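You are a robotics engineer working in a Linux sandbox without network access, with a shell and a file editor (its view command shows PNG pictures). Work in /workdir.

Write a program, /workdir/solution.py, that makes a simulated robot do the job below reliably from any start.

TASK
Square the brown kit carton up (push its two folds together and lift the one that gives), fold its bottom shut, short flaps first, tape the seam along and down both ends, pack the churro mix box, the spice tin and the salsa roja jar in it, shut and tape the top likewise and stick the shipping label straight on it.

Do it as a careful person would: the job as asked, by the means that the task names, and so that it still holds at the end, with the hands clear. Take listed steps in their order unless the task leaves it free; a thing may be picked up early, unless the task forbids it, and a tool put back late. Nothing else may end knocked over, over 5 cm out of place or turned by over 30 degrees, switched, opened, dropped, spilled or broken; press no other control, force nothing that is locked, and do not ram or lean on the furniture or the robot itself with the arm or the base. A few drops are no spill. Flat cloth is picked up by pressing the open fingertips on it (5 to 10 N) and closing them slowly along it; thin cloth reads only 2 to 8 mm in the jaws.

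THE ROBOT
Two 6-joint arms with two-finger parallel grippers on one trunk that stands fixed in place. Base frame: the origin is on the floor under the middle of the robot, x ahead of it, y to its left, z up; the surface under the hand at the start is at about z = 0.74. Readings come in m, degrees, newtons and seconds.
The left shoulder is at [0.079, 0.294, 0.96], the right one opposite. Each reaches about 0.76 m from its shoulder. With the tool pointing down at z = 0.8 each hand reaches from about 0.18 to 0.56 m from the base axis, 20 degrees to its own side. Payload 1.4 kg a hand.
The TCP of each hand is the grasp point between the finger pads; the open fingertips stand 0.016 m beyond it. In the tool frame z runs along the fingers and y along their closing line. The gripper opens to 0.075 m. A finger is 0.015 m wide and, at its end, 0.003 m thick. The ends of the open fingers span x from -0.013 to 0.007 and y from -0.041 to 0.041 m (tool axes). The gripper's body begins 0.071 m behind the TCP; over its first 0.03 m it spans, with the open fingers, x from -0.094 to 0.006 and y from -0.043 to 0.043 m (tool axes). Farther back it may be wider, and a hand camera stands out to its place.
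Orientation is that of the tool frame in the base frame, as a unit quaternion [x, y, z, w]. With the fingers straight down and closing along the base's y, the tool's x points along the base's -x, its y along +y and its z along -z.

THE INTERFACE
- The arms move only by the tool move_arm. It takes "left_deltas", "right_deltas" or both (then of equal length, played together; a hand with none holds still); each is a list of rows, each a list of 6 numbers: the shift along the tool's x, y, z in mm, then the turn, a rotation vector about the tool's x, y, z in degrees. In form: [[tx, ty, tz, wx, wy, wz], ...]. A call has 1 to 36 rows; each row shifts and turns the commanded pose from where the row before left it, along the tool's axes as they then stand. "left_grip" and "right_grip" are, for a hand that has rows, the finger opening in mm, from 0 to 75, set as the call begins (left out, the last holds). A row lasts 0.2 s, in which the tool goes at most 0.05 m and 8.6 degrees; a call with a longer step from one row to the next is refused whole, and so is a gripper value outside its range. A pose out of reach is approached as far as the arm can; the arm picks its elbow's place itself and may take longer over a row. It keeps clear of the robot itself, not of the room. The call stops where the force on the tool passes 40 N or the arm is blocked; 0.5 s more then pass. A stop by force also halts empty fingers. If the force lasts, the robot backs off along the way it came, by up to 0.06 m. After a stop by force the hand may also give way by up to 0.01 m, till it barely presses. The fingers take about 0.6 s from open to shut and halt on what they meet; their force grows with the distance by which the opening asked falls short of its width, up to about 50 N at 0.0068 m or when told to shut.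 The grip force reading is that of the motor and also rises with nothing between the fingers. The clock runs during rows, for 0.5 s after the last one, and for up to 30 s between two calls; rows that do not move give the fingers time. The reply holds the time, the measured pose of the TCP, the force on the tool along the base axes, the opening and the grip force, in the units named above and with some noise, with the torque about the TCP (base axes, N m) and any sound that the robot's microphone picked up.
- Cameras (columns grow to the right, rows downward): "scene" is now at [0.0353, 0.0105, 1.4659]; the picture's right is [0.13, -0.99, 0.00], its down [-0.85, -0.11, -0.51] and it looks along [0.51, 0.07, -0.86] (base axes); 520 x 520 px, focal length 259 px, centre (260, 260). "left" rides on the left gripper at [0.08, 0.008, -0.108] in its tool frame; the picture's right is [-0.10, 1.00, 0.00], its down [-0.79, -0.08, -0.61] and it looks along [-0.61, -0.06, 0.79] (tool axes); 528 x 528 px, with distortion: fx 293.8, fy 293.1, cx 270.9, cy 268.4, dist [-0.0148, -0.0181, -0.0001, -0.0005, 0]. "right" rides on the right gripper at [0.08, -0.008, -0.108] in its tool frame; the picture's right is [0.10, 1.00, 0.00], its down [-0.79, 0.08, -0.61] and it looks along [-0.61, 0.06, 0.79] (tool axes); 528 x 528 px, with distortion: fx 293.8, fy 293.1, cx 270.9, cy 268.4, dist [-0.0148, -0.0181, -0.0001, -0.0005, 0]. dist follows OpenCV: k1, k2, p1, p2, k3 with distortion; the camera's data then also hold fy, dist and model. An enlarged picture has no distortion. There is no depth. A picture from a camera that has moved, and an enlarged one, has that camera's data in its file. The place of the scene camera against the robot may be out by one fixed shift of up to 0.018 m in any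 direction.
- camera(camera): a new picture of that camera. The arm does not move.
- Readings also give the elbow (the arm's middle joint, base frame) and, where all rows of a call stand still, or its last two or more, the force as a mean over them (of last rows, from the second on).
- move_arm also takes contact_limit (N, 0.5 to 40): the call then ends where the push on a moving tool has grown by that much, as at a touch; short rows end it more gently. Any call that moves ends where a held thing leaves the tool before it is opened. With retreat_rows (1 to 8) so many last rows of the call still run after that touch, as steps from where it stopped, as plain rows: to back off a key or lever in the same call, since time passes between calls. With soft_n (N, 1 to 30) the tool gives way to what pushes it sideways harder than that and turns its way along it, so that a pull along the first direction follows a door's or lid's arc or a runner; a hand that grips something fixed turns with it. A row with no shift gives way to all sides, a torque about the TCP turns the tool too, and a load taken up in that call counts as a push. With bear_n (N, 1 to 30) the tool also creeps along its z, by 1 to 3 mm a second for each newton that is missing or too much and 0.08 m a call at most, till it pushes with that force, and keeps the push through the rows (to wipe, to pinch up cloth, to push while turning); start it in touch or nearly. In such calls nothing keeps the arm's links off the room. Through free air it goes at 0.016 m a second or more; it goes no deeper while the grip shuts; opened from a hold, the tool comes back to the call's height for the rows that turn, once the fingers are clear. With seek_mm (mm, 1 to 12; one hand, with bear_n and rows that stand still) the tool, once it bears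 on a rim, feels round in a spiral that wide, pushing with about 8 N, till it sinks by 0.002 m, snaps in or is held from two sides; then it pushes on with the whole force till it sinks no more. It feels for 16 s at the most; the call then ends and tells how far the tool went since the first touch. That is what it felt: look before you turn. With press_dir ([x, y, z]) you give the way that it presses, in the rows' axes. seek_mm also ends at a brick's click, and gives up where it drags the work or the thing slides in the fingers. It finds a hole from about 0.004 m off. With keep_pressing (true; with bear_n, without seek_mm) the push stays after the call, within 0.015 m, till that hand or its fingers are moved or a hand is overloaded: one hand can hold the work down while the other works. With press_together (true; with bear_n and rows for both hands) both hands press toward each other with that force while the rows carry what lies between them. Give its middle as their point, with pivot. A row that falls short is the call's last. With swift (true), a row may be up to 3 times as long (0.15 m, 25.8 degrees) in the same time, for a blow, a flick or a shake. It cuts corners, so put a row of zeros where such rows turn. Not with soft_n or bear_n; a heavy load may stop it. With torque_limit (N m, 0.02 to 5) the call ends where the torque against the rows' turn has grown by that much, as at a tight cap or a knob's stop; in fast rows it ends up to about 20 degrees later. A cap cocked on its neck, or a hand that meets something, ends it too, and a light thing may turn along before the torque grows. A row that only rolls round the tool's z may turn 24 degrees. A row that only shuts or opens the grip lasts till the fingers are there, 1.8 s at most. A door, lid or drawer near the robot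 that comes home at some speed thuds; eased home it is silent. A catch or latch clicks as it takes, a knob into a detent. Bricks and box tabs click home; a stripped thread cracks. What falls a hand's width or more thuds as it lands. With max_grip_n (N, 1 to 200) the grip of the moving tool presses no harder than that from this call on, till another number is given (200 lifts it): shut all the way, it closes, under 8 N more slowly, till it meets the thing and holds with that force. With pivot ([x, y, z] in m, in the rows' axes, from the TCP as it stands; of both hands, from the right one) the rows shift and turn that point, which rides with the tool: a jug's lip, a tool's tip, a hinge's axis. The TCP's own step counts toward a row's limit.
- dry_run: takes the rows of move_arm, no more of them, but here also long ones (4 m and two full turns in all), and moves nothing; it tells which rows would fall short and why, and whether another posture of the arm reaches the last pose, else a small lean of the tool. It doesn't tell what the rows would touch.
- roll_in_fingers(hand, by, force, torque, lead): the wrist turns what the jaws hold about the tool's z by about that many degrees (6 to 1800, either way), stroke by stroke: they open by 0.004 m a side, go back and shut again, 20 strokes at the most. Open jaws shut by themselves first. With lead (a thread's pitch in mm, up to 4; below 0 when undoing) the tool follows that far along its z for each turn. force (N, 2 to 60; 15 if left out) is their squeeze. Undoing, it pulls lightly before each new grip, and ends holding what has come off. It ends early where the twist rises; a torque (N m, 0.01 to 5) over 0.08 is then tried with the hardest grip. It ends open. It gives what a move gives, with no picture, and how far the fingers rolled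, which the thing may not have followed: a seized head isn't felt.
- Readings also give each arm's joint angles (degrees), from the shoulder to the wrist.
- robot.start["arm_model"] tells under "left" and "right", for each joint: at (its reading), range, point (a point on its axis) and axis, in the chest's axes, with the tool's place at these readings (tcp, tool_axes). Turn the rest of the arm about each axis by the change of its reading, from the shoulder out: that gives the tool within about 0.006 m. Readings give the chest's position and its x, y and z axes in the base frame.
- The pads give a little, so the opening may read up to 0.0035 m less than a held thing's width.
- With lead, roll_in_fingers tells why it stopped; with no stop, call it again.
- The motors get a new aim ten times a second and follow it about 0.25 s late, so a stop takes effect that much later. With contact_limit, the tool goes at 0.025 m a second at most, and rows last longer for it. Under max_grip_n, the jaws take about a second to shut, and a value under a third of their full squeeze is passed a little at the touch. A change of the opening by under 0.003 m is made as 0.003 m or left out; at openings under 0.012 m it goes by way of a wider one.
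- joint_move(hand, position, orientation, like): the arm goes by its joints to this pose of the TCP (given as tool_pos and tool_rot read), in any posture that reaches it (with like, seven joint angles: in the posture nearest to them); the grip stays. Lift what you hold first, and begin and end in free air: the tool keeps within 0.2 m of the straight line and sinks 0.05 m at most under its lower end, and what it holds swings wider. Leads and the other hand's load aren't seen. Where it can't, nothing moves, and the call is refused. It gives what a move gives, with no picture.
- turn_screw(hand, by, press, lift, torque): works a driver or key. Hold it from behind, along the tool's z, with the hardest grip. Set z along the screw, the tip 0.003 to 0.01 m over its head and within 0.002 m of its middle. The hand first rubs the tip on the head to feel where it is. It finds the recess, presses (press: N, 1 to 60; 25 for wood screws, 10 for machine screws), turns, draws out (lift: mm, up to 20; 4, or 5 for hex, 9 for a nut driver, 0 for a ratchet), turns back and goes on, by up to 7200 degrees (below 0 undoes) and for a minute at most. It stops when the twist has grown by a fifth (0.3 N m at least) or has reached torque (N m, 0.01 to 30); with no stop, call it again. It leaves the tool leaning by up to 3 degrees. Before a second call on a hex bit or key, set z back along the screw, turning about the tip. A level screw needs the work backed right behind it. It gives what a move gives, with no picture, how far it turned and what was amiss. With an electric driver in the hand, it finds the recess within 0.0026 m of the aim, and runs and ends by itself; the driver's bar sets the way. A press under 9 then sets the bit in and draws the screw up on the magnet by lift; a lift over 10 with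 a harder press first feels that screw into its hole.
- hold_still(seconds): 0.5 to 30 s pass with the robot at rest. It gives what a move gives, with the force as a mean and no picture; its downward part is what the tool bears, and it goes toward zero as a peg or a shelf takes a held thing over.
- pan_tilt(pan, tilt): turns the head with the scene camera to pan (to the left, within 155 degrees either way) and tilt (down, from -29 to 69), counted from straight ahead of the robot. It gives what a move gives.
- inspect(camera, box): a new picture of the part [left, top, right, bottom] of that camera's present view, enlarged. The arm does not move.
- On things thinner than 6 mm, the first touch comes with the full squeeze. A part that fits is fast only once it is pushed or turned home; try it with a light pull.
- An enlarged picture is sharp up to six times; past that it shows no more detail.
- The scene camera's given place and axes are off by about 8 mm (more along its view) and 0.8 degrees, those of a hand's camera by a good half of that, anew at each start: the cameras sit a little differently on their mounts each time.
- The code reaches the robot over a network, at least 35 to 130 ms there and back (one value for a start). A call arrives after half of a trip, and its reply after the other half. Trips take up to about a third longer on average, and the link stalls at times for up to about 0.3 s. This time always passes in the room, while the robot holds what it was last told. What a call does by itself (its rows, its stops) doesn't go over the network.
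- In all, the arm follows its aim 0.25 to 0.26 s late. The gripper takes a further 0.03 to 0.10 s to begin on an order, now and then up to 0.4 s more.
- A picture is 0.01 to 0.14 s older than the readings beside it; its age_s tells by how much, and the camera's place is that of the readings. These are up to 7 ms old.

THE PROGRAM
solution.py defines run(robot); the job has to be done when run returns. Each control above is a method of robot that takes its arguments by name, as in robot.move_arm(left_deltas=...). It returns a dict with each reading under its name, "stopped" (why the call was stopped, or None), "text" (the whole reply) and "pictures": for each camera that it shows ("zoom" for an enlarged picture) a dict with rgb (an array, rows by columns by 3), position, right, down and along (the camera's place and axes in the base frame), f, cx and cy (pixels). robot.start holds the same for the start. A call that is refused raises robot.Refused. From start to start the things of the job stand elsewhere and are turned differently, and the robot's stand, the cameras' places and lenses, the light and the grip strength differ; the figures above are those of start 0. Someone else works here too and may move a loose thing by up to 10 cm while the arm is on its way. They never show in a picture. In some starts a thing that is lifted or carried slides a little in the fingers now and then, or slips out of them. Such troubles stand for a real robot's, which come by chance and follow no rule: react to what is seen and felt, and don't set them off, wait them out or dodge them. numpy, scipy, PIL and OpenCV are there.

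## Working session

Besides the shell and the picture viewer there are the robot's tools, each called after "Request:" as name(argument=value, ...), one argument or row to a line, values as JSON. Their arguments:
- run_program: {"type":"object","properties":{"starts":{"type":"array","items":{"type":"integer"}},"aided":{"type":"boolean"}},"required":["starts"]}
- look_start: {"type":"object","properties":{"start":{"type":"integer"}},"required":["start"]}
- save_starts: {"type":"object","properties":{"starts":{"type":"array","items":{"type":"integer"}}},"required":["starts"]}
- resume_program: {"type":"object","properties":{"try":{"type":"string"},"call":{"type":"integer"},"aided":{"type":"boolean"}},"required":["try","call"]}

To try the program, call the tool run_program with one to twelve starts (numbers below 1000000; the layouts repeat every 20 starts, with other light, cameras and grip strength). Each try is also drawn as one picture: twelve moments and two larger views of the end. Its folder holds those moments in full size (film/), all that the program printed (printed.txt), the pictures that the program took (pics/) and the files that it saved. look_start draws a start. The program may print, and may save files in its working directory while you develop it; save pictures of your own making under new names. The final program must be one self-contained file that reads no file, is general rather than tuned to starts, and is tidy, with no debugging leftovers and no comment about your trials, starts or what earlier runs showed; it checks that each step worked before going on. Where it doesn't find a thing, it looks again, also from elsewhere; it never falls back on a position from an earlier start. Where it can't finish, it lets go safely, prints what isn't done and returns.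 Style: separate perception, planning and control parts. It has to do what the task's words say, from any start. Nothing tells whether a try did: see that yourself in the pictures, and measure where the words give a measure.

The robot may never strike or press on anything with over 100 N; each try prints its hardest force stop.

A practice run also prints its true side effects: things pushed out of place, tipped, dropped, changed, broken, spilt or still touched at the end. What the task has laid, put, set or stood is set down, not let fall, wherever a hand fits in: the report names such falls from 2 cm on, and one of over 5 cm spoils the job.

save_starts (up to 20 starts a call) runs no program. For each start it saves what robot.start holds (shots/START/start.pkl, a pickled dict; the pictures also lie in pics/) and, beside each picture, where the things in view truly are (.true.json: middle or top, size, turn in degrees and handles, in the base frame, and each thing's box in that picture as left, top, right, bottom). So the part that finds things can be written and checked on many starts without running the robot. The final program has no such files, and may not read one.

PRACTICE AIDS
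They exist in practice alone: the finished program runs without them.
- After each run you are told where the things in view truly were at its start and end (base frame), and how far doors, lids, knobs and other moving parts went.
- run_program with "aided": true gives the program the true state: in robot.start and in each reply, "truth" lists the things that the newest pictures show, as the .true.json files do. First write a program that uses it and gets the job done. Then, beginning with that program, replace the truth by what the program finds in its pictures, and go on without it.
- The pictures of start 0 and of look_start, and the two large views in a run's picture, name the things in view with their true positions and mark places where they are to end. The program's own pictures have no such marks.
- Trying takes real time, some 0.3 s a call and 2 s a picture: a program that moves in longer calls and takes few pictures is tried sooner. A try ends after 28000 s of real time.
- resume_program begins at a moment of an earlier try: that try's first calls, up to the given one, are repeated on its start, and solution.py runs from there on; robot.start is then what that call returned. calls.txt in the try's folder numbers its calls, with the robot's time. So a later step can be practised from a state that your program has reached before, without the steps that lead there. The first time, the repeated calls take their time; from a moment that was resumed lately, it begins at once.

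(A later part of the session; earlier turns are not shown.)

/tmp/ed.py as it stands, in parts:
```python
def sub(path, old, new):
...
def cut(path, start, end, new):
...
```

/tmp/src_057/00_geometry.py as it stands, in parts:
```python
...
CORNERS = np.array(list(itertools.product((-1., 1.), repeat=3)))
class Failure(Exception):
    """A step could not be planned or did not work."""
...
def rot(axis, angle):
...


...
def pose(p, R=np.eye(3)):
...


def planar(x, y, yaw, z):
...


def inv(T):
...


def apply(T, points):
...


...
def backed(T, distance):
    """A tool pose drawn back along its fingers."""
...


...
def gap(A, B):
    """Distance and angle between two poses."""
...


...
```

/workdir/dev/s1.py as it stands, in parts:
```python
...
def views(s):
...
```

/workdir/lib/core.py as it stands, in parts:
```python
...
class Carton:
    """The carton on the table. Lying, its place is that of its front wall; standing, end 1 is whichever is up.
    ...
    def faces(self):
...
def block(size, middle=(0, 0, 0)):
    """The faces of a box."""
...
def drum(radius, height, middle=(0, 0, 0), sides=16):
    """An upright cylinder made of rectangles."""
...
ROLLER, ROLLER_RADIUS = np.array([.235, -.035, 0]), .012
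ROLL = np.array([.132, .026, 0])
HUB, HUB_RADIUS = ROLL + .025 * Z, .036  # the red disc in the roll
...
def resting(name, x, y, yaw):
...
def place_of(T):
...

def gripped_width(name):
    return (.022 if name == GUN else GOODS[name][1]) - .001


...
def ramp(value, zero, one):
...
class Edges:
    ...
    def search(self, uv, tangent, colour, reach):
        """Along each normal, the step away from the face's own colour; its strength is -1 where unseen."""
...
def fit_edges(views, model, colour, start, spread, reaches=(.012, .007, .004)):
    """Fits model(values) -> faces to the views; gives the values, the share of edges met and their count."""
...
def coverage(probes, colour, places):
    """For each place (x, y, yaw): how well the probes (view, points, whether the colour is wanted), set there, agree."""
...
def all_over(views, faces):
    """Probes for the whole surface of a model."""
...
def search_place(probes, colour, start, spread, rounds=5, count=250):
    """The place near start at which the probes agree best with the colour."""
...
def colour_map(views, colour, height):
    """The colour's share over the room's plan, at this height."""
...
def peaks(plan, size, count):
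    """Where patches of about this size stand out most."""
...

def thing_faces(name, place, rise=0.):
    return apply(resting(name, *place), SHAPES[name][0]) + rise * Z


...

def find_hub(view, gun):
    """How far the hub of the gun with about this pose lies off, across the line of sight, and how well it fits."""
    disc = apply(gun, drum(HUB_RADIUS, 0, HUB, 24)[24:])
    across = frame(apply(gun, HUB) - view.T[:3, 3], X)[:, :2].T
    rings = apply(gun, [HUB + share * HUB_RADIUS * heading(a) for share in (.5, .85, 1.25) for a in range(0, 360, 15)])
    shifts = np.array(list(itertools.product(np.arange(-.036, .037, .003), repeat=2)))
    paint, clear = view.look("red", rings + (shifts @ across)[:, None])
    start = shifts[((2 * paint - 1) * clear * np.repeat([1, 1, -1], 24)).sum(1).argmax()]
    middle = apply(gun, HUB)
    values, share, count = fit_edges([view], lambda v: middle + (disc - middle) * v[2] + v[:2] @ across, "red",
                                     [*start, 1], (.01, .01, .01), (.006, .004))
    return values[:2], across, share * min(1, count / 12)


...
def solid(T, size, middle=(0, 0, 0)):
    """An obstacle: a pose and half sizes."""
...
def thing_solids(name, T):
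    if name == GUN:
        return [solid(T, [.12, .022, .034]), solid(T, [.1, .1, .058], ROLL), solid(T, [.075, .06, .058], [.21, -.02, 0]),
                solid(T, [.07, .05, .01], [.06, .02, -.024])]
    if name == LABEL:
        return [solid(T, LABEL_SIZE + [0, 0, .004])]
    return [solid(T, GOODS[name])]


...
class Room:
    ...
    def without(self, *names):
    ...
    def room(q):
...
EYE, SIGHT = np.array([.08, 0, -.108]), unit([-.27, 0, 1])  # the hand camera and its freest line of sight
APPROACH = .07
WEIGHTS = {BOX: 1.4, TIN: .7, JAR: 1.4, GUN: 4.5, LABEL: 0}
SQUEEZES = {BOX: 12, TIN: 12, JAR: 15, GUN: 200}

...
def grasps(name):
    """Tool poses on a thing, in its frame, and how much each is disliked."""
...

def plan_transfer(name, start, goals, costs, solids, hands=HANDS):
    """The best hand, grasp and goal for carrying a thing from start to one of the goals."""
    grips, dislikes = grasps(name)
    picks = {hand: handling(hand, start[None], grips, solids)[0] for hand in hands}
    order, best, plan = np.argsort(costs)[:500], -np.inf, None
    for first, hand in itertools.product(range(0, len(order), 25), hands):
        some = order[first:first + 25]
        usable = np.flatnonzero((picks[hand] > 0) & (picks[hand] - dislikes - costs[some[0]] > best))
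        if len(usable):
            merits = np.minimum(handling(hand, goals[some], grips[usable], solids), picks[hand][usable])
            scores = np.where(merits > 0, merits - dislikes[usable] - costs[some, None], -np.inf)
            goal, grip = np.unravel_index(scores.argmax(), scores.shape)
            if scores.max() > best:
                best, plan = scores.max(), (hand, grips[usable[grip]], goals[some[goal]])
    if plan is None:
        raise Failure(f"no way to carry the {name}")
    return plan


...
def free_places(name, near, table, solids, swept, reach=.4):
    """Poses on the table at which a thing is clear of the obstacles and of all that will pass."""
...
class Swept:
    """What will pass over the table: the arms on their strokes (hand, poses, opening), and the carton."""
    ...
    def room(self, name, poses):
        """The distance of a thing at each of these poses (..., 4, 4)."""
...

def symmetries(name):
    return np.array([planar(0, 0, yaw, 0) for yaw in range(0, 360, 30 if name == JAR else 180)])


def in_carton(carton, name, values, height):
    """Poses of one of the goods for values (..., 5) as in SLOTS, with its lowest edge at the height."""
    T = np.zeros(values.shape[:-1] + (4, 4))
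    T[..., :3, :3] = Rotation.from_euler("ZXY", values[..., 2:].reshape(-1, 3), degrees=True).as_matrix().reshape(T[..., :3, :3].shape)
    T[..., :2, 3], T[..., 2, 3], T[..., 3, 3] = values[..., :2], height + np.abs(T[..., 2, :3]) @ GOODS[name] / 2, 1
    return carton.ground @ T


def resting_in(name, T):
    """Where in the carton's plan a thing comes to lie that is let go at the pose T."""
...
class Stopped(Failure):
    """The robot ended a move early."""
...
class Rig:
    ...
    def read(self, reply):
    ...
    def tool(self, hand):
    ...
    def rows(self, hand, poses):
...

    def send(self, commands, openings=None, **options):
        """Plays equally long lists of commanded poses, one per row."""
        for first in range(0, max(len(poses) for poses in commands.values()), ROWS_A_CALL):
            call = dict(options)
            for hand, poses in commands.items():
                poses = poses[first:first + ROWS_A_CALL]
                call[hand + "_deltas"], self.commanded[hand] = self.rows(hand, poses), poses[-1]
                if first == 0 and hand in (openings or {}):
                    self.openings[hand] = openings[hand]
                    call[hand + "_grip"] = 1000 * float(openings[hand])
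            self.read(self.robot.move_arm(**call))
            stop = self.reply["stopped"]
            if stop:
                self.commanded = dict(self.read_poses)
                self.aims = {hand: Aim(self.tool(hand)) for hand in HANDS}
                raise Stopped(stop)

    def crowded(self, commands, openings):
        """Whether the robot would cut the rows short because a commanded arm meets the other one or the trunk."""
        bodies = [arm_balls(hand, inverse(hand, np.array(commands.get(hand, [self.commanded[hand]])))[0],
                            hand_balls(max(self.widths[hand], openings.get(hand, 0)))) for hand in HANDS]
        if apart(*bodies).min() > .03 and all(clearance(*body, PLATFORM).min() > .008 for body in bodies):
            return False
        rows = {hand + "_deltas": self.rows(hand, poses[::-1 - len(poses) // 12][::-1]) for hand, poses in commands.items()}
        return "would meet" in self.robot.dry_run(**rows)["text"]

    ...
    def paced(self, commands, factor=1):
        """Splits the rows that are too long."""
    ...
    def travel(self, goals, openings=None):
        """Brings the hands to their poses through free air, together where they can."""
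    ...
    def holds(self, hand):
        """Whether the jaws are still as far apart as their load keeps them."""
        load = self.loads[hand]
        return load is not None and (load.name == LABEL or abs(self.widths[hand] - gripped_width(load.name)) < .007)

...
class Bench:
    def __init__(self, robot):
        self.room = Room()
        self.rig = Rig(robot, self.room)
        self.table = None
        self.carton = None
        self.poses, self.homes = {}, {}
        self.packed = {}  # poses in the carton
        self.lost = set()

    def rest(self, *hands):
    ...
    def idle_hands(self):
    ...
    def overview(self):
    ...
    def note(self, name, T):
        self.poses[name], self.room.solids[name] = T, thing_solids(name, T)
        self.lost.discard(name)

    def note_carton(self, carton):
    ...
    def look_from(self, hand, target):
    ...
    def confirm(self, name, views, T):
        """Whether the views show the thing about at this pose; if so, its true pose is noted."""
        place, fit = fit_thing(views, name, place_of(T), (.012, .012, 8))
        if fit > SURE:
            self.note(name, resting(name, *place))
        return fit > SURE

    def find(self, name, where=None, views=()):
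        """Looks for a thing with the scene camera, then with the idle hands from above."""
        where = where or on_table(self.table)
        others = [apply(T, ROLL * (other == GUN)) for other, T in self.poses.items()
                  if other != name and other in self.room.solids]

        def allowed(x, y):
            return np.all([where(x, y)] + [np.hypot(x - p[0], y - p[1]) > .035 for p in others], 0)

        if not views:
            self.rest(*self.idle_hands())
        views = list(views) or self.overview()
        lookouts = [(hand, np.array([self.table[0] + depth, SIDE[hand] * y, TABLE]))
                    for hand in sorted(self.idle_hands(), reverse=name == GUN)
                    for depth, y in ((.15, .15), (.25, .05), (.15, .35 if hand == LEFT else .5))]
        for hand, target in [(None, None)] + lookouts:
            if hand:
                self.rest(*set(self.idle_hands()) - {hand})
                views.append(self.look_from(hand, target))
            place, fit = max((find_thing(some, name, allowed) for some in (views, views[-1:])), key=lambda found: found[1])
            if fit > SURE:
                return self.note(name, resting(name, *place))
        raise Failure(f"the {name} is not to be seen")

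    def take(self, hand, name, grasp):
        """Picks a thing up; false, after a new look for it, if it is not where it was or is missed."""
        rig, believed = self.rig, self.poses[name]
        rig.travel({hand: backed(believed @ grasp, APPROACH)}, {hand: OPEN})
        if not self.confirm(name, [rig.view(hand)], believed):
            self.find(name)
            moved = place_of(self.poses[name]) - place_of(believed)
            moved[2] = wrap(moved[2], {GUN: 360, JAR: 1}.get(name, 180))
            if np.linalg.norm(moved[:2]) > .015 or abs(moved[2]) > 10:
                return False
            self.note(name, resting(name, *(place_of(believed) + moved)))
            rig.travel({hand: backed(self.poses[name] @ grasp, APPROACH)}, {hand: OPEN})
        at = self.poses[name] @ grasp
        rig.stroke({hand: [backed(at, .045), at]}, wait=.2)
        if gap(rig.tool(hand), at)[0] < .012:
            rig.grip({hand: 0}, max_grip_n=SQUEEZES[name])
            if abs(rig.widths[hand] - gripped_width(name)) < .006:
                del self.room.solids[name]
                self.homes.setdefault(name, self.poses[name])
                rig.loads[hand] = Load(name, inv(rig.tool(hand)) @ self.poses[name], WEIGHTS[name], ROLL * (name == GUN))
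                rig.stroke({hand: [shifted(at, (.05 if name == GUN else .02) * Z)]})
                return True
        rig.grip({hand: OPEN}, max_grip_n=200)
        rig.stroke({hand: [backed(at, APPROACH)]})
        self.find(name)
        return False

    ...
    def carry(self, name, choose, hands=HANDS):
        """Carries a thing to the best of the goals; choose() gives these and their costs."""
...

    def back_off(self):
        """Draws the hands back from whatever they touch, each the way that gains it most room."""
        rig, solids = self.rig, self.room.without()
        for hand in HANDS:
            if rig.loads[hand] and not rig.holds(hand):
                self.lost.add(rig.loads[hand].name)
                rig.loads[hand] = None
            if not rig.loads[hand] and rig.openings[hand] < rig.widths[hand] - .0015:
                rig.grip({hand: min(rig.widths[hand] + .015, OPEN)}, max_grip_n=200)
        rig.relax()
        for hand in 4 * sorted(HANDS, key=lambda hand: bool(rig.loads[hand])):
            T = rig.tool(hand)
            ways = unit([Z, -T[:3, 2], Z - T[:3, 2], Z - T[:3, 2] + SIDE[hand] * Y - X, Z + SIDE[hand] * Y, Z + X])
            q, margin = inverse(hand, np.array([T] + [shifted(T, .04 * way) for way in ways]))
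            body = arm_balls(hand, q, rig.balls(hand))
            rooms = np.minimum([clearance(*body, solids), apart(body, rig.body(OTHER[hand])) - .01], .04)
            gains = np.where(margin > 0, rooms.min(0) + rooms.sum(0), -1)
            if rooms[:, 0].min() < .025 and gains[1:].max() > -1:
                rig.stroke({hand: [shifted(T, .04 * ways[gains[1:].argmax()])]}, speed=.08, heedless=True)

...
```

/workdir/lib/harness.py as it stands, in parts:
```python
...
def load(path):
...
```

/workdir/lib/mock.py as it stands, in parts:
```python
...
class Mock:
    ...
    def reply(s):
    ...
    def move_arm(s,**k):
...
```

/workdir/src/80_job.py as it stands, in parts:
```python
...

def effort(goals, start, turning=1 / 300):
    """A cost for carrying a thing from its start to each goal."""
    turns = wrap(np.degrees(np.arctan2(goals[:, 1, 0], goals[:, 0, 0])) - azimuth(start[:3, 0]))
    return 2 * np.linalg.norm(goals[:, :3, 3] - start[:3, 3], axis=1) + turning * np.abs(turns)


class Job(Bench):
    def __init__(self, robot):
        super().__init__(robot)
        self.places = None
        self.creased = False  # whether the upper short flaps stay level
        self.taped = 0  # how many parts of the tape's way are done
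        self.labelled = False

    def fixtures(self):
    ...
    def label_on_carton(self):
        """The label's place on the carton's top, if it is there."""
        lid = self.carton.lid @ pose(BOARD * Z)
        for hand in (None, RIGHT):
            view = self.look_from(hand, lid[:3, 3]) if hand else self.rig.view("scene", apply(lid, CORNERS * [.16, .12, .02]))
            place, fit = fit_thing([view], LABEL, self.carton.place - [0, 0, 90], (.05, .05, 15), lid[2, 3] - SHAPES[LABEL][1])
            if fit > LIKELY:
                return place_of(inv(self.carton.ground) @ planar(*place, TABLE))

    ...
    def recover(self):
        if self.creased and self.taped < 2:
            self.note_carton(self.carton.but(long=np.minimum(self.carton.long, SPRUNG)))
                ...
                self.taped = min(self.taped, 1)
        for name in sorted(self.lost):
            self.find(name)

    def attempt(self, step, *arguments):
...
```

View /workdir/m.png

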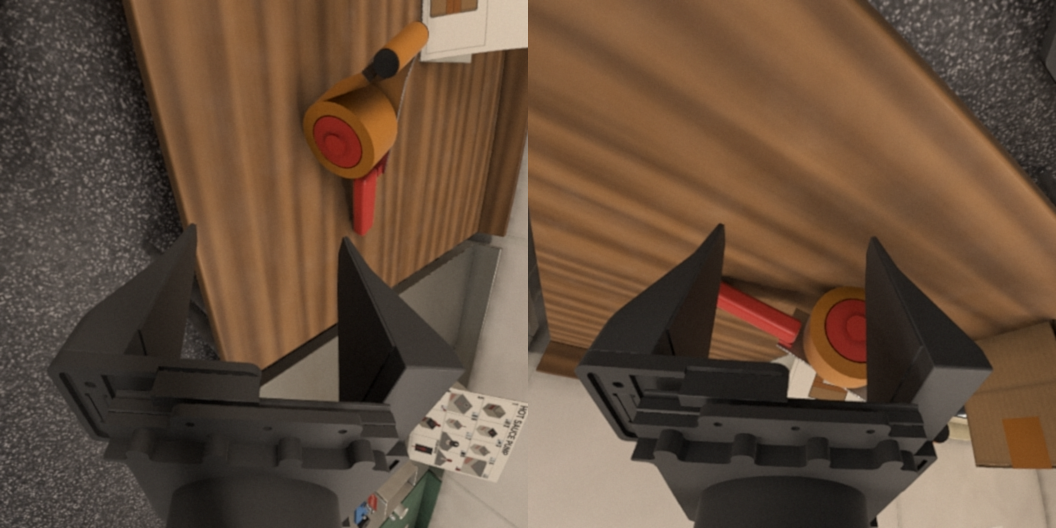

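```bash
cd /workdir; cat > /tmp/e3.py <<'E'
exec(open('/tmp/ed.py').read())
cut('20','def gripped_width(name):','\n\n\0' ,'') if False else None
sub('20','''def gripped_width(name):
    return (.022 if name == GUN else GOODS[name][1]) - .001''','''def gripped_width(name, closing=Y):
    return (HANDLE if name == GUN else GOODS[name])[np.abs(closing).argmax()] - .001


def symmetries(name):
    return np.array([planar(0, 0, yaw, 0) for yaw in range(0, 360, {JAR: 30, GUN: 360}.get(name, 180))])


# A lie is a thing's pose counted from its resting pose at the same place.
HULLS = {GUN: np.concatenate([block(HANDLE), drum(.055, .058, ROLL), block([.024, .024, .05], ROLLER)]).reshape(-1, 3),
         **{name: CORNERS * size / 2 for name, size in GOODS.items()}}
FLAT_LIE = np.eye(4)


def tipped(name, roll, pitch=0.):
    """The lie of a thing on the table that is rolled about its x, and pitched."""
    R = rot(Y, -pitch) @ rot(X, roll)
    return pose((TABLE - SHAPES[name][1] - (HULLS[name] @ R[2]).min()) * Z, R)


def fallen_lies(name):
    return [tipped(name, *angles) for angles in ([(180, 0), (-90, 21), (90, 7)] if name == GUN else [(90, 0)])]


def lie_of(name, T):
    return inv(resting(name, *place_of(T))) @ T


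def quarters_rolled(T):
    return round(np.degrees(np.arctan2(T[2, 1], T[2, 2])) / 90)''')
sub('20','ROLL = np.array([.132, .026, 0])','HANDLE, ROLL = np.array([.12, .022, .034]), np.array([.132, .026, 0])')
sub('50','[solid(T, [.12, .022, .034]), solid','[solid(T, HANDLE), solid')
cut('56','def symmetries(name):','def in_carton','')
cut('35','def thing_faces(name, place, rise=0.):','def find_hub','''def thing_faces(name, place, lie=FLAT_LIE):
    return apply(resting(name, *place) @ lie, SHAPES[name][0])


def flat_carton_faces(place):
    return Carton(place, corner=FLAT).faces()


def fit_thing(views, name, guess, spread, lie=FLAT_LIE):
    """The place (x, y, yaw) of a thing near a guess, and how well it fits, from 0 to 1."""
    colour = COLOURS[name]
    place, covered = search_place(all_over(views, thing_faces(name, (0, 0, 0), lie)), colour, guess, spread)
    place, share, count = fit_edges(views, lambda v: thing_faces(name, v, lie), colour, place, (.01, .01, 10), (.008, .004))
    return place, share * min(1, count / 12) * ramp(covered, .5, .8)


def find_thing(views, name, allowed, lie=FLAT_LIE):
    """Looks for a thing wherever allowed(x, y) holds."""
    telltale, size = TELLTALES[name]
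    middle = apply(lie, ROLL * (name == GUN))
    plan = colour_map(views, telltale, SHAPES[name][1] + middle[2]) * allowed(GRID[..., 0], GRID[..., 1])
    best = None, 0
    for x, y in peaks(plan, size, 3):
        if name == GUN:
            guesses = np.array([(x, y, yaw) - rot(Z, yaw) @ middle * [1, 1, 0] for yaw in range(-180, 180, 20)])
            handle = all_over(views, thing_faces(GUN, (0, 0, 0), lie)[:6])
            guess, spread = guesses[coverage(handle, "red", guesses).argmax()], (.03, .03, 15)
        else:
            guess, spread = (x, y, -90), (.02, .02, 0 if name == JAR and not quarters_rolled(lie) else 90)
        best = max(best, fit_thing(views, name, guess, spread, lie), key=lambda found: found[1])
    return best


''')
sub('80','(.05, .05, 15), lid[2, 3] - SHAPES[LABEL][1])','(.05, .05, 15), pose((lid[2, 3] - SHAPES[LABEL][1]) * Z))')
sub('52','''    grips, dislikes = grasps(name)
    picks =''','''    grips, dislikes = grasps(name)
    quarters = quarters_rolled(start)
    grips = pose(FROM_HANDLE * (name == GUN and quarters != 0), rot(X, -90 * quarters)) @ grips
    picks =''')
sub('52','APPROACH = .07\n','APPROACH = .07\nFROM_HANDLE = np.array([-.02, 0, 0])  # a fallen gun is taken this much farther from its side plate\n')
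sub('60','abs(self.widths[hand] - gripped_width(load.name)) < .007','abs(self.widths[hand] - gripped_width(load.name, load.T[1, :3])) < .007')
sub('70','        self.lost = set()\n','        self.fallen = {}  # the poses at which things have slipped out of the fingers\n')
sub('70','''        self.poses[name], self.room.solids[name] = T, thing_solids(name, T)
        self.lost.discard(name)
''','''        self.poses[name], self.room.solids[name] = T, thing_solids(name, T)
''')
cut('70','        place, fit = fit_thing(views, name, place_of(T), (.012, .012, 8))','    def find(','''        lie = lie_of(name, T)
        place, fit = fit_thing(views, name, place_of(T), (.012, .012, 8), lie)
        if fit > SURE:
            self.note(name, resting(name, *place) @ lie)
        return fit > SURE

''')
cut('70','        views = list(views) or self.overview()\n','    def take(','''        views, lies = list(views) or self.overview(), [FLAT_LIE]
        hands = sorted(self.idle_hands(), reverse=name == GUN)
        lookouts = [(hand, (self.table[0] + depth, SIDE[hand] * y))
                    for hand in hands for depth, y in ((.15, .15), (.25, .05), (.15, .35 if hand == LEFT else .5))]
        if name in self.fallen:
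            lies += fallen_lies(name) + [pose((self.carton.lid[2, 3] + BOARD - TABLE) * Z)] * int(self.carton.long.min() > 80)
            lookouts = [(hand, self.fallen[name][:2, 3]) for hand in hands[:1]] + lookouts
        for hand, target in [(None, None)] + lookouts:
            if hand:
                self.rest(*set(self.idle_hands()) - {hand})
                views.append(self.look_from(hand, np.array([*target, TABLE])))
            place, fit, lie = max(((*find_thing(some, name, allowed, lie), lie) for some in (views, views[-1:]) for lie in lies),
                                  key=lambda found: found[1])
            if fit > SURE:
                return self.note(name, resting(name, *place) @ lie)
        raise Failure(f"the {name} is not to be seen")

''')
cut('70','            moved = place_of(self.poses[name]) - place_of(believed)','            rig.travel({hand: backed(self.poses[name] @ grasp, APPROACH)}, {hand: OPEN})\n        at','''            self.note(name, min(self.poses[name] @ symmetries(name), key=lambda T: gap(T, believed)[1]))
            if (np.array(gap(self.poses[name], believed)) > [.015, 16 if name == JAR else 10]).any():
                return False
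''')
sub('70','if abs(rig.widths[hand] - gripped_width(name)) < .006:','if abs(rig.widths[hand] - gripped_width(name, grasp[:3, 1])) < .006:')
sub('70','                self.lost.add(rig.loads[hand].name)\n','                self.fallen[rig.loads[hand].name] = rig.tool(hand) @ rig.loads[hand].T\n')
sub('70','    def back_off(self):','''    def lay_flat(self, name):
        """Rolls a fallen thing back, a quarter turn at a time: it is let go where it tips the rest of the way."""
        def choose():
            quarters = quarters_rolled(self.poses[name])
            places = free_places(name, self.poses[name][:2, 3], self.table, self.room.without(name, "table"), Swept(cartons=[self.carton]))
            rolls = (-105, -112) if abs(quarters) == 2 else (28 * quarters, 38 * quarters)
            goals = [places @ pose(rise * Z) @ tipped(name, roll) for rise in (0, .013) for roll in rolls]
            return np.concatenate(goals), np.concatenate([effort(places, self.poses[name]) + .15 * k for k in range(4)])

        for _ in range(4):
            if (np.array(gap(lie_of(name, self.poses[name]), FLAT_LIE)) < [.005, 5]).all():
                return
            self.carry(name, choose)
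        raise Failure(f"the {name} does not lie as it should")

    def retrieve(self, name):
        """Sees to a thing that has slipped out of the fingers."""
        if name not in self.room.solids:
            T = inv(self.carton.ground) @ self.fallen[name]
            if name in GOODS and self.carton.stance == ON_BOTTOM and (np.abs(T[:2, 3]) < [END - .02, FLANK - .02]).all():
                self.packed[name] = resting_in(name, T)
                return
            self.find(name)
        self.lay_flat(name)

    def back_off(self):''')
sub('80','''        for name in sorted(self.lost):
            self.find(name)
''','''        for name in sorted(set(self.fallen) - set(self.packed)):
            self.retrieve(name)
''')
s=open('/workdir/src/80_job.py').read();a=s.index('def effort(');b=s.index('class Job(Bench)');eff=s[a:b]
open('/workdir/src/80_job.py','w').write(s[:a]+s[b:])
sub('52','def plan_transfer(',eff+'def plan_transfer(')
cut('60','    def send(self, commands','    def crowded(','''    def send(self, commands, openings=None, tries=2, **options):
        """Plays equally long lists of commanded poses, one per row; it goes on where an arm has only stuck for a moment."""
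        for first in range(0, max(len(poses) for poses in commands.values()), ROWS_A_CALL):
            call = dict(options)
            for hand, poses in commands.items():
                poses = poses[first:first + ROWS_A_CALL]
                call[hand + "_deltas"], self.commanded[hand] = self.rows(hand, poses), poses[-1]
                if first == 0 and hand in (openings or {}):
                    self.openings[hand] = openings[hand]
                    call[hand + "_grip"] = 1000 * float(openings[hand])
            self.read(self.robot.move_arm(**call))
            stop = self.reply["stopped"]
            if stop:
                held, self.commanded = self.commanded, dict(self.read_poses)
                blocked = re.search(r"row (\\d+) \\((\\w+) hand.*blocked", stop)
                if blocked and tries and blocked[2] in commands:
                    hand, rest = blocked[2], {hand: poses[first + int(blocked[1]) - 1:] for hand, poses in commands.items()}
                    if gap(self.commanded[hand], rest[hand][0])[0] < .06:
                        rest.setdefault(OTHER[hand], [held[OTHER[hand]]] * len(rest[hand]))
                        return self.send(self.paced(rest), None, tries - 1, **options)
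                self.aims = {hand: Aim(self.tool(hand)) for hand in HANDS}
                raise Stopped(stop)

''')
E
python /tmp/e3.py; head -20 src/00_geometry.py; grep -n "flat_carton_faces" src/*.py | cut -c1-100
```

```text
"""Sets up, packs, tapes and labels the kit carton with two arms.

Lengths are in metres, angles in degrees, poses are 4 x 4 matrices in the base frame.
"""
import contextlib
import heapq
import itertools

import cv2
import numpy as np
from scipy.optimize import least_squares
from scipy.spatial.transform import Rotation

# ======================================================================================
# Geometry
# ======================================================================================

X, Y, Z = np.eye(3)
CORNERS = np.array(list(itertools.product((-1., 1.), repeat=3)))

src/35_find.py:15:def flat_carton_faces(place):
src/40_calibration.py:75:    models = [(flat_carton_faces, "card")] + [(lambda v, n=n: thing_faces(n
```

```bash
cd /workdir && ls src && head -30 src/00_geometry.py && wc -l src/*.py && cat mk.sh build.sh
```

```text
00_geometry.py
10_arm.py
20_things.py
30_vision.py
35_find.py
40_calibration.py
50_room.py
52_handling.py
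54_carton.py
56_packing.py
58_places.py
60_rig.py
70_bench.py
75_roller.py
80_job.py
90_run.py
"""Sets up, packs, tapes and labels the kit carton with two arms.

Lengths are in metres, angles in degrees, poses are 4 x 4 matrices in the base frame.
"""
import contextlib
import heapq
import itertools

import cv2
import numpy as np
from scipy.optimize import least_squares
from scipy.spatial.transform import Rotation

# ======================================================================================
# Geometry
# ======================================================================================

X, Y, Z = np.eye(3)
CORNERS = np.array(list(itertools.product((-1., 1.), repeat=3)))


class Failure(Exception):
    """A step could not be planned or did not work."""


def unit(v):
    v = np.asarray(v, float)
    return v / np.linalg.norm(v, axis=-1, keepdims=True)


   119 src/00_geometry.py
   140 src/10_arm.py
   150 src/20_things.py
   303 src/30_vision.py
   137 src/35_find.py
   114 src/40_calibration.py
   173 src/50_room.py
   137 src/52_handling.py
   454 src/54_carton.py
   122 src/56_packing.py
    85 src/58_places.py
   295 src/60_rig.py
   250 src/70_bench.py
   105 src/75_roller.py
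   630 src/80_job.py
    16 src/90_run.py
  3230 total
#!/bin/sh
cat /workdir/src/[0-9]*.py > /workdir/lib/core.py
#!/bin/sh
/workdir/mk.sh
( echo "import sys; sys.path.insert(0,'/workdir/lib')"; echo "from harness import *"; cat $1; echo; echo "def run(robot): main(robot, body)" ) > /workdir/solution.py
```

```bash
cd /workdir && cat lib/harness.py && cat dev/full.py
```

```text
"""dev harness: logging, checkpoints for resume"""
import os,re,sys,time,pickle,contextlib,traceback,glob
import numpy as np, cv2
from core import *
np.set_printoptions(precision=3,suppress=True,linewidth=200)
class Spy:
    def __init__(s,robot,n=0): s.r=robot;s.start=robot.start;s.Refused=robot.Refused;s.n=n;s.truth={};s.clock=0;s.see(robot.start)
    seen={}
    def odd(s,l):
        k=re.sub(r'[-\d.]+','',l)[:40];s.seen[k]=s.seen.get(k,0)+1
        if s.seen[k]<=2 or 'heard' in l: print(f'[{s.n}]  text:',l[:150])
    def see(s,rep):
        s.clock=rep.get('clock',s.clock)
        t=rep.get('truth') or []
        if isinstance(t,dict): t=t.get('things',[])
        for x in t: s.truth[x['name']]=x
    def __getattr__(s,name):
        f=getattr(s.r,name)
        def call(**k):
            try: rep=f(**k)
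            finally: s.n+=1
            s.see(rep)
            if rep.get('stopped'):
                print('  !stopped',name,rep['stopped'])
                with open('stops.txt','a') as g: print(s.n,name,{a:np.round(b,1).tolist() for a,b in k.items()},'\n',rep['text'],file=g)
            if name=='dry_run' and 'other arm' in rep['text']: print(f'[{s.n}]  crowded',[f.name for f in traceback.extract_stack()][-5:-3],re.findall(r'row \d+: [^;)]*',rep['text'])[:1])
            elif name in('move_arm','joint_move','hold_still'):
                for l in rep['text'].splitlines():
                    if 'heard' in l and 'rip' not in l or not re.match(r'\s*(left|right|clock|chest|head|heard|pic|scene|truth|stopped|time|$)',l,re.I): s.odd(l)
            return rep
        return call
SPY=None;DRY=False
def start_no():
    m=re.search(r'start(\d+)',os.getcwd());return int(m.group(1)) if m else -1
def say(*a): print(f'[{SPY.n} {SPY.clock:.0f}s]',*a)
def save(job,tag):
    r=job.rig.robot;job.rig.robot=None
    pickle.dump((job,SPY.n,SPY.truth),open(f'ck_{tag}.pkl','wb'));job.rig.robot=r
def load(path):
    job,SPY.n,SPY.truth=pickle.load(open(path,'rb'));job.rig.robot=SPY
    if not hasattr(job.rig,'routes'): job.rig.routes={h:[] for h in HANDS}
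    if not hasattr(job,'taped'): job.taped=0;job.labelled=False;job.rig.shares=dict.fromkeys(HANDS,1.)
    if DRY:
        m=SPY.r;m.job=job;Bench.belief=lambda b:b.carton and b.carton.faces();rig=job.rig;m.T={h:rig.tool(h) for h in HANDS};m.th.update(job.poses);m.w=dict(rig.widths)
        for h,l in rig.loads.items(): m.held[h]=l and (l.name,l.T)
        rig.calibration=Calibration();rig.commanded=dict(m.T);rig.read(m.reply());rig.scene=m.start['pictures']['scene']
    elif 'left_tool_pos' in SPY.start: job.rig.read(SPY.start)
    return job
def snap(job,p,r=.2,tag=''):
    v=job.rig.view('scene',CORNERS*r*[1,1,.5]+p);cv2.imwrite(f'snap_{SPY.n:03d}{tag}.png',v.rgb[...,::-1]);return v
def tr(name,*keys):
    t=SPY.truth.get(name)
    return t and [t.get(k) for k in keys or ('centre','yaw','tilt')]
def flaps(end):
    return [SPY.truth.get(f'brown kit carton {w} {end} flap',{}).get('now') for w in WALLS]
def corner():
    for k,t in SPY.truth.items():
        if 'left wall' in k: return t['now']
        if 'back wall' in k: return 180-t['now']
def main(robot,body):
    global SPY
    SPY=Spy(robot)
    with open('log.txt','w',buffering=1) as f, contextlib.redirect_stdout(f):
        try: body(SPY)
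        except Exception: traceback.print_exc(limit=-4,file=f)
        say('end')
TRACE=None
def n0(v): return '['+' '.join('%.0f'%x if x is not None else '-' for x in v)+']'
def trace(job):
    """logs every move to trace.txt"""
    global TRACE,JOB
    JOB=job;keep_views()
    TRACE=open('trace.txt','a',buffering=1);send=Rig.send
    def logged(rig,commands,*a,**k):
        names=[f.name for f in traceback.extract_stack()[:-1] if f.name not in('send','logged','main','run','<module>')][-3:]
        before=dict(rig.commanded)
        try: send(rig,commands,*a,**k)
        except Stopped as e:
            if not DRY and 'left the tool' not in str(e):
                pickle.dump((before,commands,rig.reply|{'pictures':0}),open(f'stop_{SPY.n}.pkl','wb'));rig.view('scene')
                for h in commands: rig.view(h)
            raise
        finally:
            G=job.carton.ground[:3,:3] if job.carton else np.eye(3);t=''
            for h in [h for h in HANDS if h in commands or rig.aims[h].force.any()]:
                A=rig.aims[h];t+=f" {h[0].upper()}{'' if rig.shares[h]==1 else '*%.2f'%rig.shares[h]} lag{n0((apply(rig.tool(h),A.at)-apply(A.T,A.at))@G*1e3)} F{n0(np.array(rig.reply[h+'_contact_force'])@G)} w{rig.widths[h]*1e3:.0f}"
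            c=tr('brown kit carton');end='top' if job.carton and job.carton.stance==ON_BOTTOM else 'bottom'
            snd=' '.join(re.findall(r'[^.\n]*(?:heard|ound:|microphone)[^.\n]*',rig.reply['text']))
            if c: t+=f" | {n0(np.array(c[0])*1e3)} {c[1]:.0f} {c[2]} c{corner() or 0:.0f} {n0(flaps(end))}"
            print(f"{SPY.n} {SPY.clock:.0f}s {'/'.join(names)}{t} {snd} {rig.reply['stopped'] or ''}",file=TRACE)
            if 'lay_label' in names and LEFT in commands and not DRY and 'shift' not in names and 'rest' not in names:
                print('   label',tr('shipping label','centre','yaw','tilt'),'tip',n0(apply(rig.tool(LEFT),fingertip())*1e3),file=TRACE)
                rig.view(LEFT);rig.view('scene',apply(rig.tool(LEFT),CORNERS*.1))
    Rig.send=logged
def hsnap(job,hand,tag='h'): cv2.imwrite(f'snap_{SPY.n+1:03d}{tag}.png',job.rig.view(hand).rgb[...,::-1])
def true_carton(job):
    t=tr('brown kit carton')
    if not t: return job.carton
    c=job.carton;yaw=c.place[2]+wrap(t[1]-c.place[2],180);p=np.array(t[0])[:2]
    n=heading(yaw+90)[:2];p=p+.077*n*np.sign((c.place[:2]-p)@n);return c.but(place=(p[0],p[1],yaw))
def true_gun(job):
    """corrects the load pose by the truth (gun not flat)"""
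    rig=job.rig;g=SPY.truth['red tape gun'];T=rig.tool(RIGHT)@rig.loads[RIGHT].T;h,c=apply(inv(T),[g['handles'][0],g['centre']])
    a=unit([.094,.017,0]);b=unit(c-h);ax=np.cross(a,b);D=pose(h,turn(np.degrees(ax)));say('gun error',n0(h*1e3),n0(np.degrees(ax)));rig.loads[RIGHT].T=rig.loads[RIGHT].T@D
def look_at(hand,target,facing,solids,other,dist=(.45,.65)):
    r=np.random.default_rng(0);S=unit(r.normal(0,1,(20000,3)));S=S[(S@facing<-.25)&(S[:,2]<-.1)&(S[:,0]<.35)]
    P=np.array([placed(frame(s,unit(r.normal(0,1,3)))@frame(unit([-.7,0,.79]),X).T,EYE,target-r.uniform(*dist)*s) for s in S]);m=merit(hand,P[:,None],hand_balls(OPEN),solids,.03);P,S=P[m>.5],S[m>.5]
    d=apart(arm_balls(hand,inverse(hand,P)[0],hand_balls(OPEN)),other);k=np.argmax(np.minimum(d,.05)*20-.5*np.abs(S@facing+.65));say('look',S[k],d[k]);return P[k]
def hzoom(job,hand,p,r):
    rig=job.rig
    if not hasattr(rig,'hv') or hand not in rig.hv: rig.hv={hand:rig.view(hand)}
    v=rig.hv[hand];v.readings=dict(rig.readings);v.T=rig.calibration.camera_pose(v);uv=v.project(np.array([p]))[0];d=np.linalg.norm(p-v.T[:3,3]);k=int(293*r/d);uv=np.clip(uv,k,527-k)
    pic=rig.robot.inspect(camera=hand,box=[int(uv[0]-k),int(uv[1]-k),int(uv[0]+k),int(uv[1]+k)])['pictures']['zoom'];cv2.imwrite(f'snap_{SPY.n:03d}h.png',pic['rgb'][...,::-1])
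def watch(job):
    """logs the roller's steps"""
    for name in ('bear','sight'):
        def wrapd(r,*a,f=getattr(Roller,name),name=name,**k):
            out=f(r,*a,**k);rig=r.rig;c=r.carton;G=rig.tool(RIGHT)@rig.loads[RIGHT].T;g=SPY.truth.get('red tape gun');t=''
            if g:
                tc=true_carton(job);h,m=np.array(g['handles'][0]),np.array(g['centre']);d=m-apply(G,[.094,.017,0]);t=n0(apply(inv(tc.lid),apply(G,ROLLER)+d+(d-(h-G[:3,3]))*1.4)*1e3)+' box'+n0((tc.place-c.place)*[1e3,1e3,1])
            say(name,n0(np.multiply(a,[1e3,1,1][:len(a)])),'%.0f'%(1e3*(out or 0)),'RIP'*rig.heard('rip'),'at',n0(apply(inv(c.lid),apply(G,ROLLER)+r.error(G))*1e3),'true',t,'F',n0(rig.exerted(RIGHT)@c.lid[:3,:3]),'e',n0(r.error(G)@c.lid[:3,:3]*1e3));return out
        setattr(Roller,name,wrapd)
def ends(job):
    rig=job.rig;c=job.carton
    for h in HANDS:
        rig.travel({h:look_at(h,apply(c.lid,[-END*SIDE[h],0,-.02]),-SIDE[h]*c.lid[:3,0],job.room.without(),rig.body(OTHER[h]),(.25,.4))},{h:OPEN});hsnap(job,h,h[0]);job.rest(h)
    snap(job,c.lid[:3,3])

def keep_views():
    """saves each view with its pose and the truth, for offline vision work"""
    view=Rig.view
    def logged(rig,*a,**k):
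        v=view(rig,*a,**k)
        if not DRY: pickle.dump((dict(camera=v.camera,T=v.T,K=v.K,dist=v.dist,mount=v.mount,readings=v.readings,clear=v.clear.astype(bool),png=cv2.imencode('.png',v.rgb)[1]),SPY.truth,
            [f.name for f in traceback.extract_stack()[:-1]][-4:],JOB and (JOB.carton,JOB.poses)),open(f'view_{SPY.n:03d}.pkl','wb'))
        return v
    Rig.view=logged
JOB=None
def get_view(path):
    d,truth,names,state=pickle.load(open(path,'rb'));K=d['K']
    v=View(d['camera'],dict(rgb=cv2.imdecode(d['png'],1),f=K[0,0],fy=K[1,1],cx=K[0,2],cy=K[1,2],dist=d['dist']),d['T'])
    v.clear=d['clear'].astype(np.float32);v.mount=d['mount'];v.readings=d['readings'];v.truth=truth;v.names=names;v.state=state;return v

TN={BOX:BOX,TIN:TIN,JAR:JAR,GUN:'red tape gun',LABEL:'shipping label'}
def true_place(job):
    """true place of the carton in the program's convention, and its tilt"""
    t=tr('brown kit carton')
    if not t: return None
    if t[0][2]<.76: return np.array([*t[0][:2],t[1]])
    if job.carton.stance==LYING: return np.array([*t[0][:2],job.carton.place[2]+wrap(t[1]-job.carton.place[2],180)])
    return true_carton(job).place
def spy_on(job):
    """logs failures, sightings and picks"""
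    def wrap_(cls,name,after):
        f=getattr(cls,name)
        def g(s,*a,**k):
            out=f(s,*a,**k);after(s,out,*a);return out
        setattr(cls,name,g)
    def sighted(b,out,*a):
        c,fit=out;t=true_place(b);who=[f.name for f in traceback.extract_stack()[:-2] if f.name not in('g','attempt','see_carton','main','body','run','<module>','h')][-2:]
        say(' see','/'.join(who),'%.2f'%fit,c.stance[:9],n0(c.place*[1e3,1e3,1]),'c%.0f'%c.corner,n0([*c.short,*c.long]),'err',t is not None and n0((c.place-t)*[1e3,1e3,1]),'c%.0f'%(corner() or 0),n0(flaps('top' if c.stance==ON_BOTTOM else 'bottom')))
    def confirmed(b,out,name,*a):
        t=SPY.truth.get(TN[name]);p=place_of(b.poses[name]) if name in b.poses else np.zeros(3)
        say(' confirm',name[:5],out,n0(p*[1e3,1e3,1]),t and n0([*((p[:2]-(t['handles'][0] if name==GUN else t['centre'])[:2])*1e3),wrap(p[2]-t['yaw'],180)*(name!=JAR)]))
    wrap_(Job,'label_on_carton',lambda b,o:say(' label at',o is not None and n0(o*[1e3,1e3,1]),tr('shipping label','centre','yaw','tilt')));wrap_(Bench,'sight_carton',sighted);wrap_(Bench,'confirm',confirmed);wrap_(Bench,'find',lambda b,o,n,*a:confirmed(b,'found',n))
    init=Failure.__init__
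    def failed(e,*a):
        init(e,*a);who=[f.name for f in traceback.extract_stack()[:-1] if f.name not in('g','attempt','main','body','run','<module>','send','logged')][-4:]
        if who[-1]!='find_route': say('FAIL','/'.join(who),str(a[0])[:110])
    Failure.__init__=failed
def whole(robot,resume=None,first=0,last=99):
    Bench.belief=lambda b:b.carton and b.carton.faces()
    b=load(resume) if resume else Job(robot)
    trace(b);watch(b);spy_on(b)
    if DRY: robot.r.job=b
    try:
        for k,step in list(enumerate(b.steps()))[first:last]:
            b.attempt(*step[1:]);say('DONE',k,step[0]);save(b,str(k))
            if k in(3,8,9) and not DRY: snap(b,b.carton.lid[:3,3],.16)
    except Failure: traceback.print_exc(limit=-3,file=sys.stdout)
    if last==99:
        b.let_go()
        if GUN in b.homes: b.return_gun()
        b.let_go()
        if b.carton.stance==ON_BOTTOM and not DRY: ends(b)
    return b
def body(robot): whole(robot)
```

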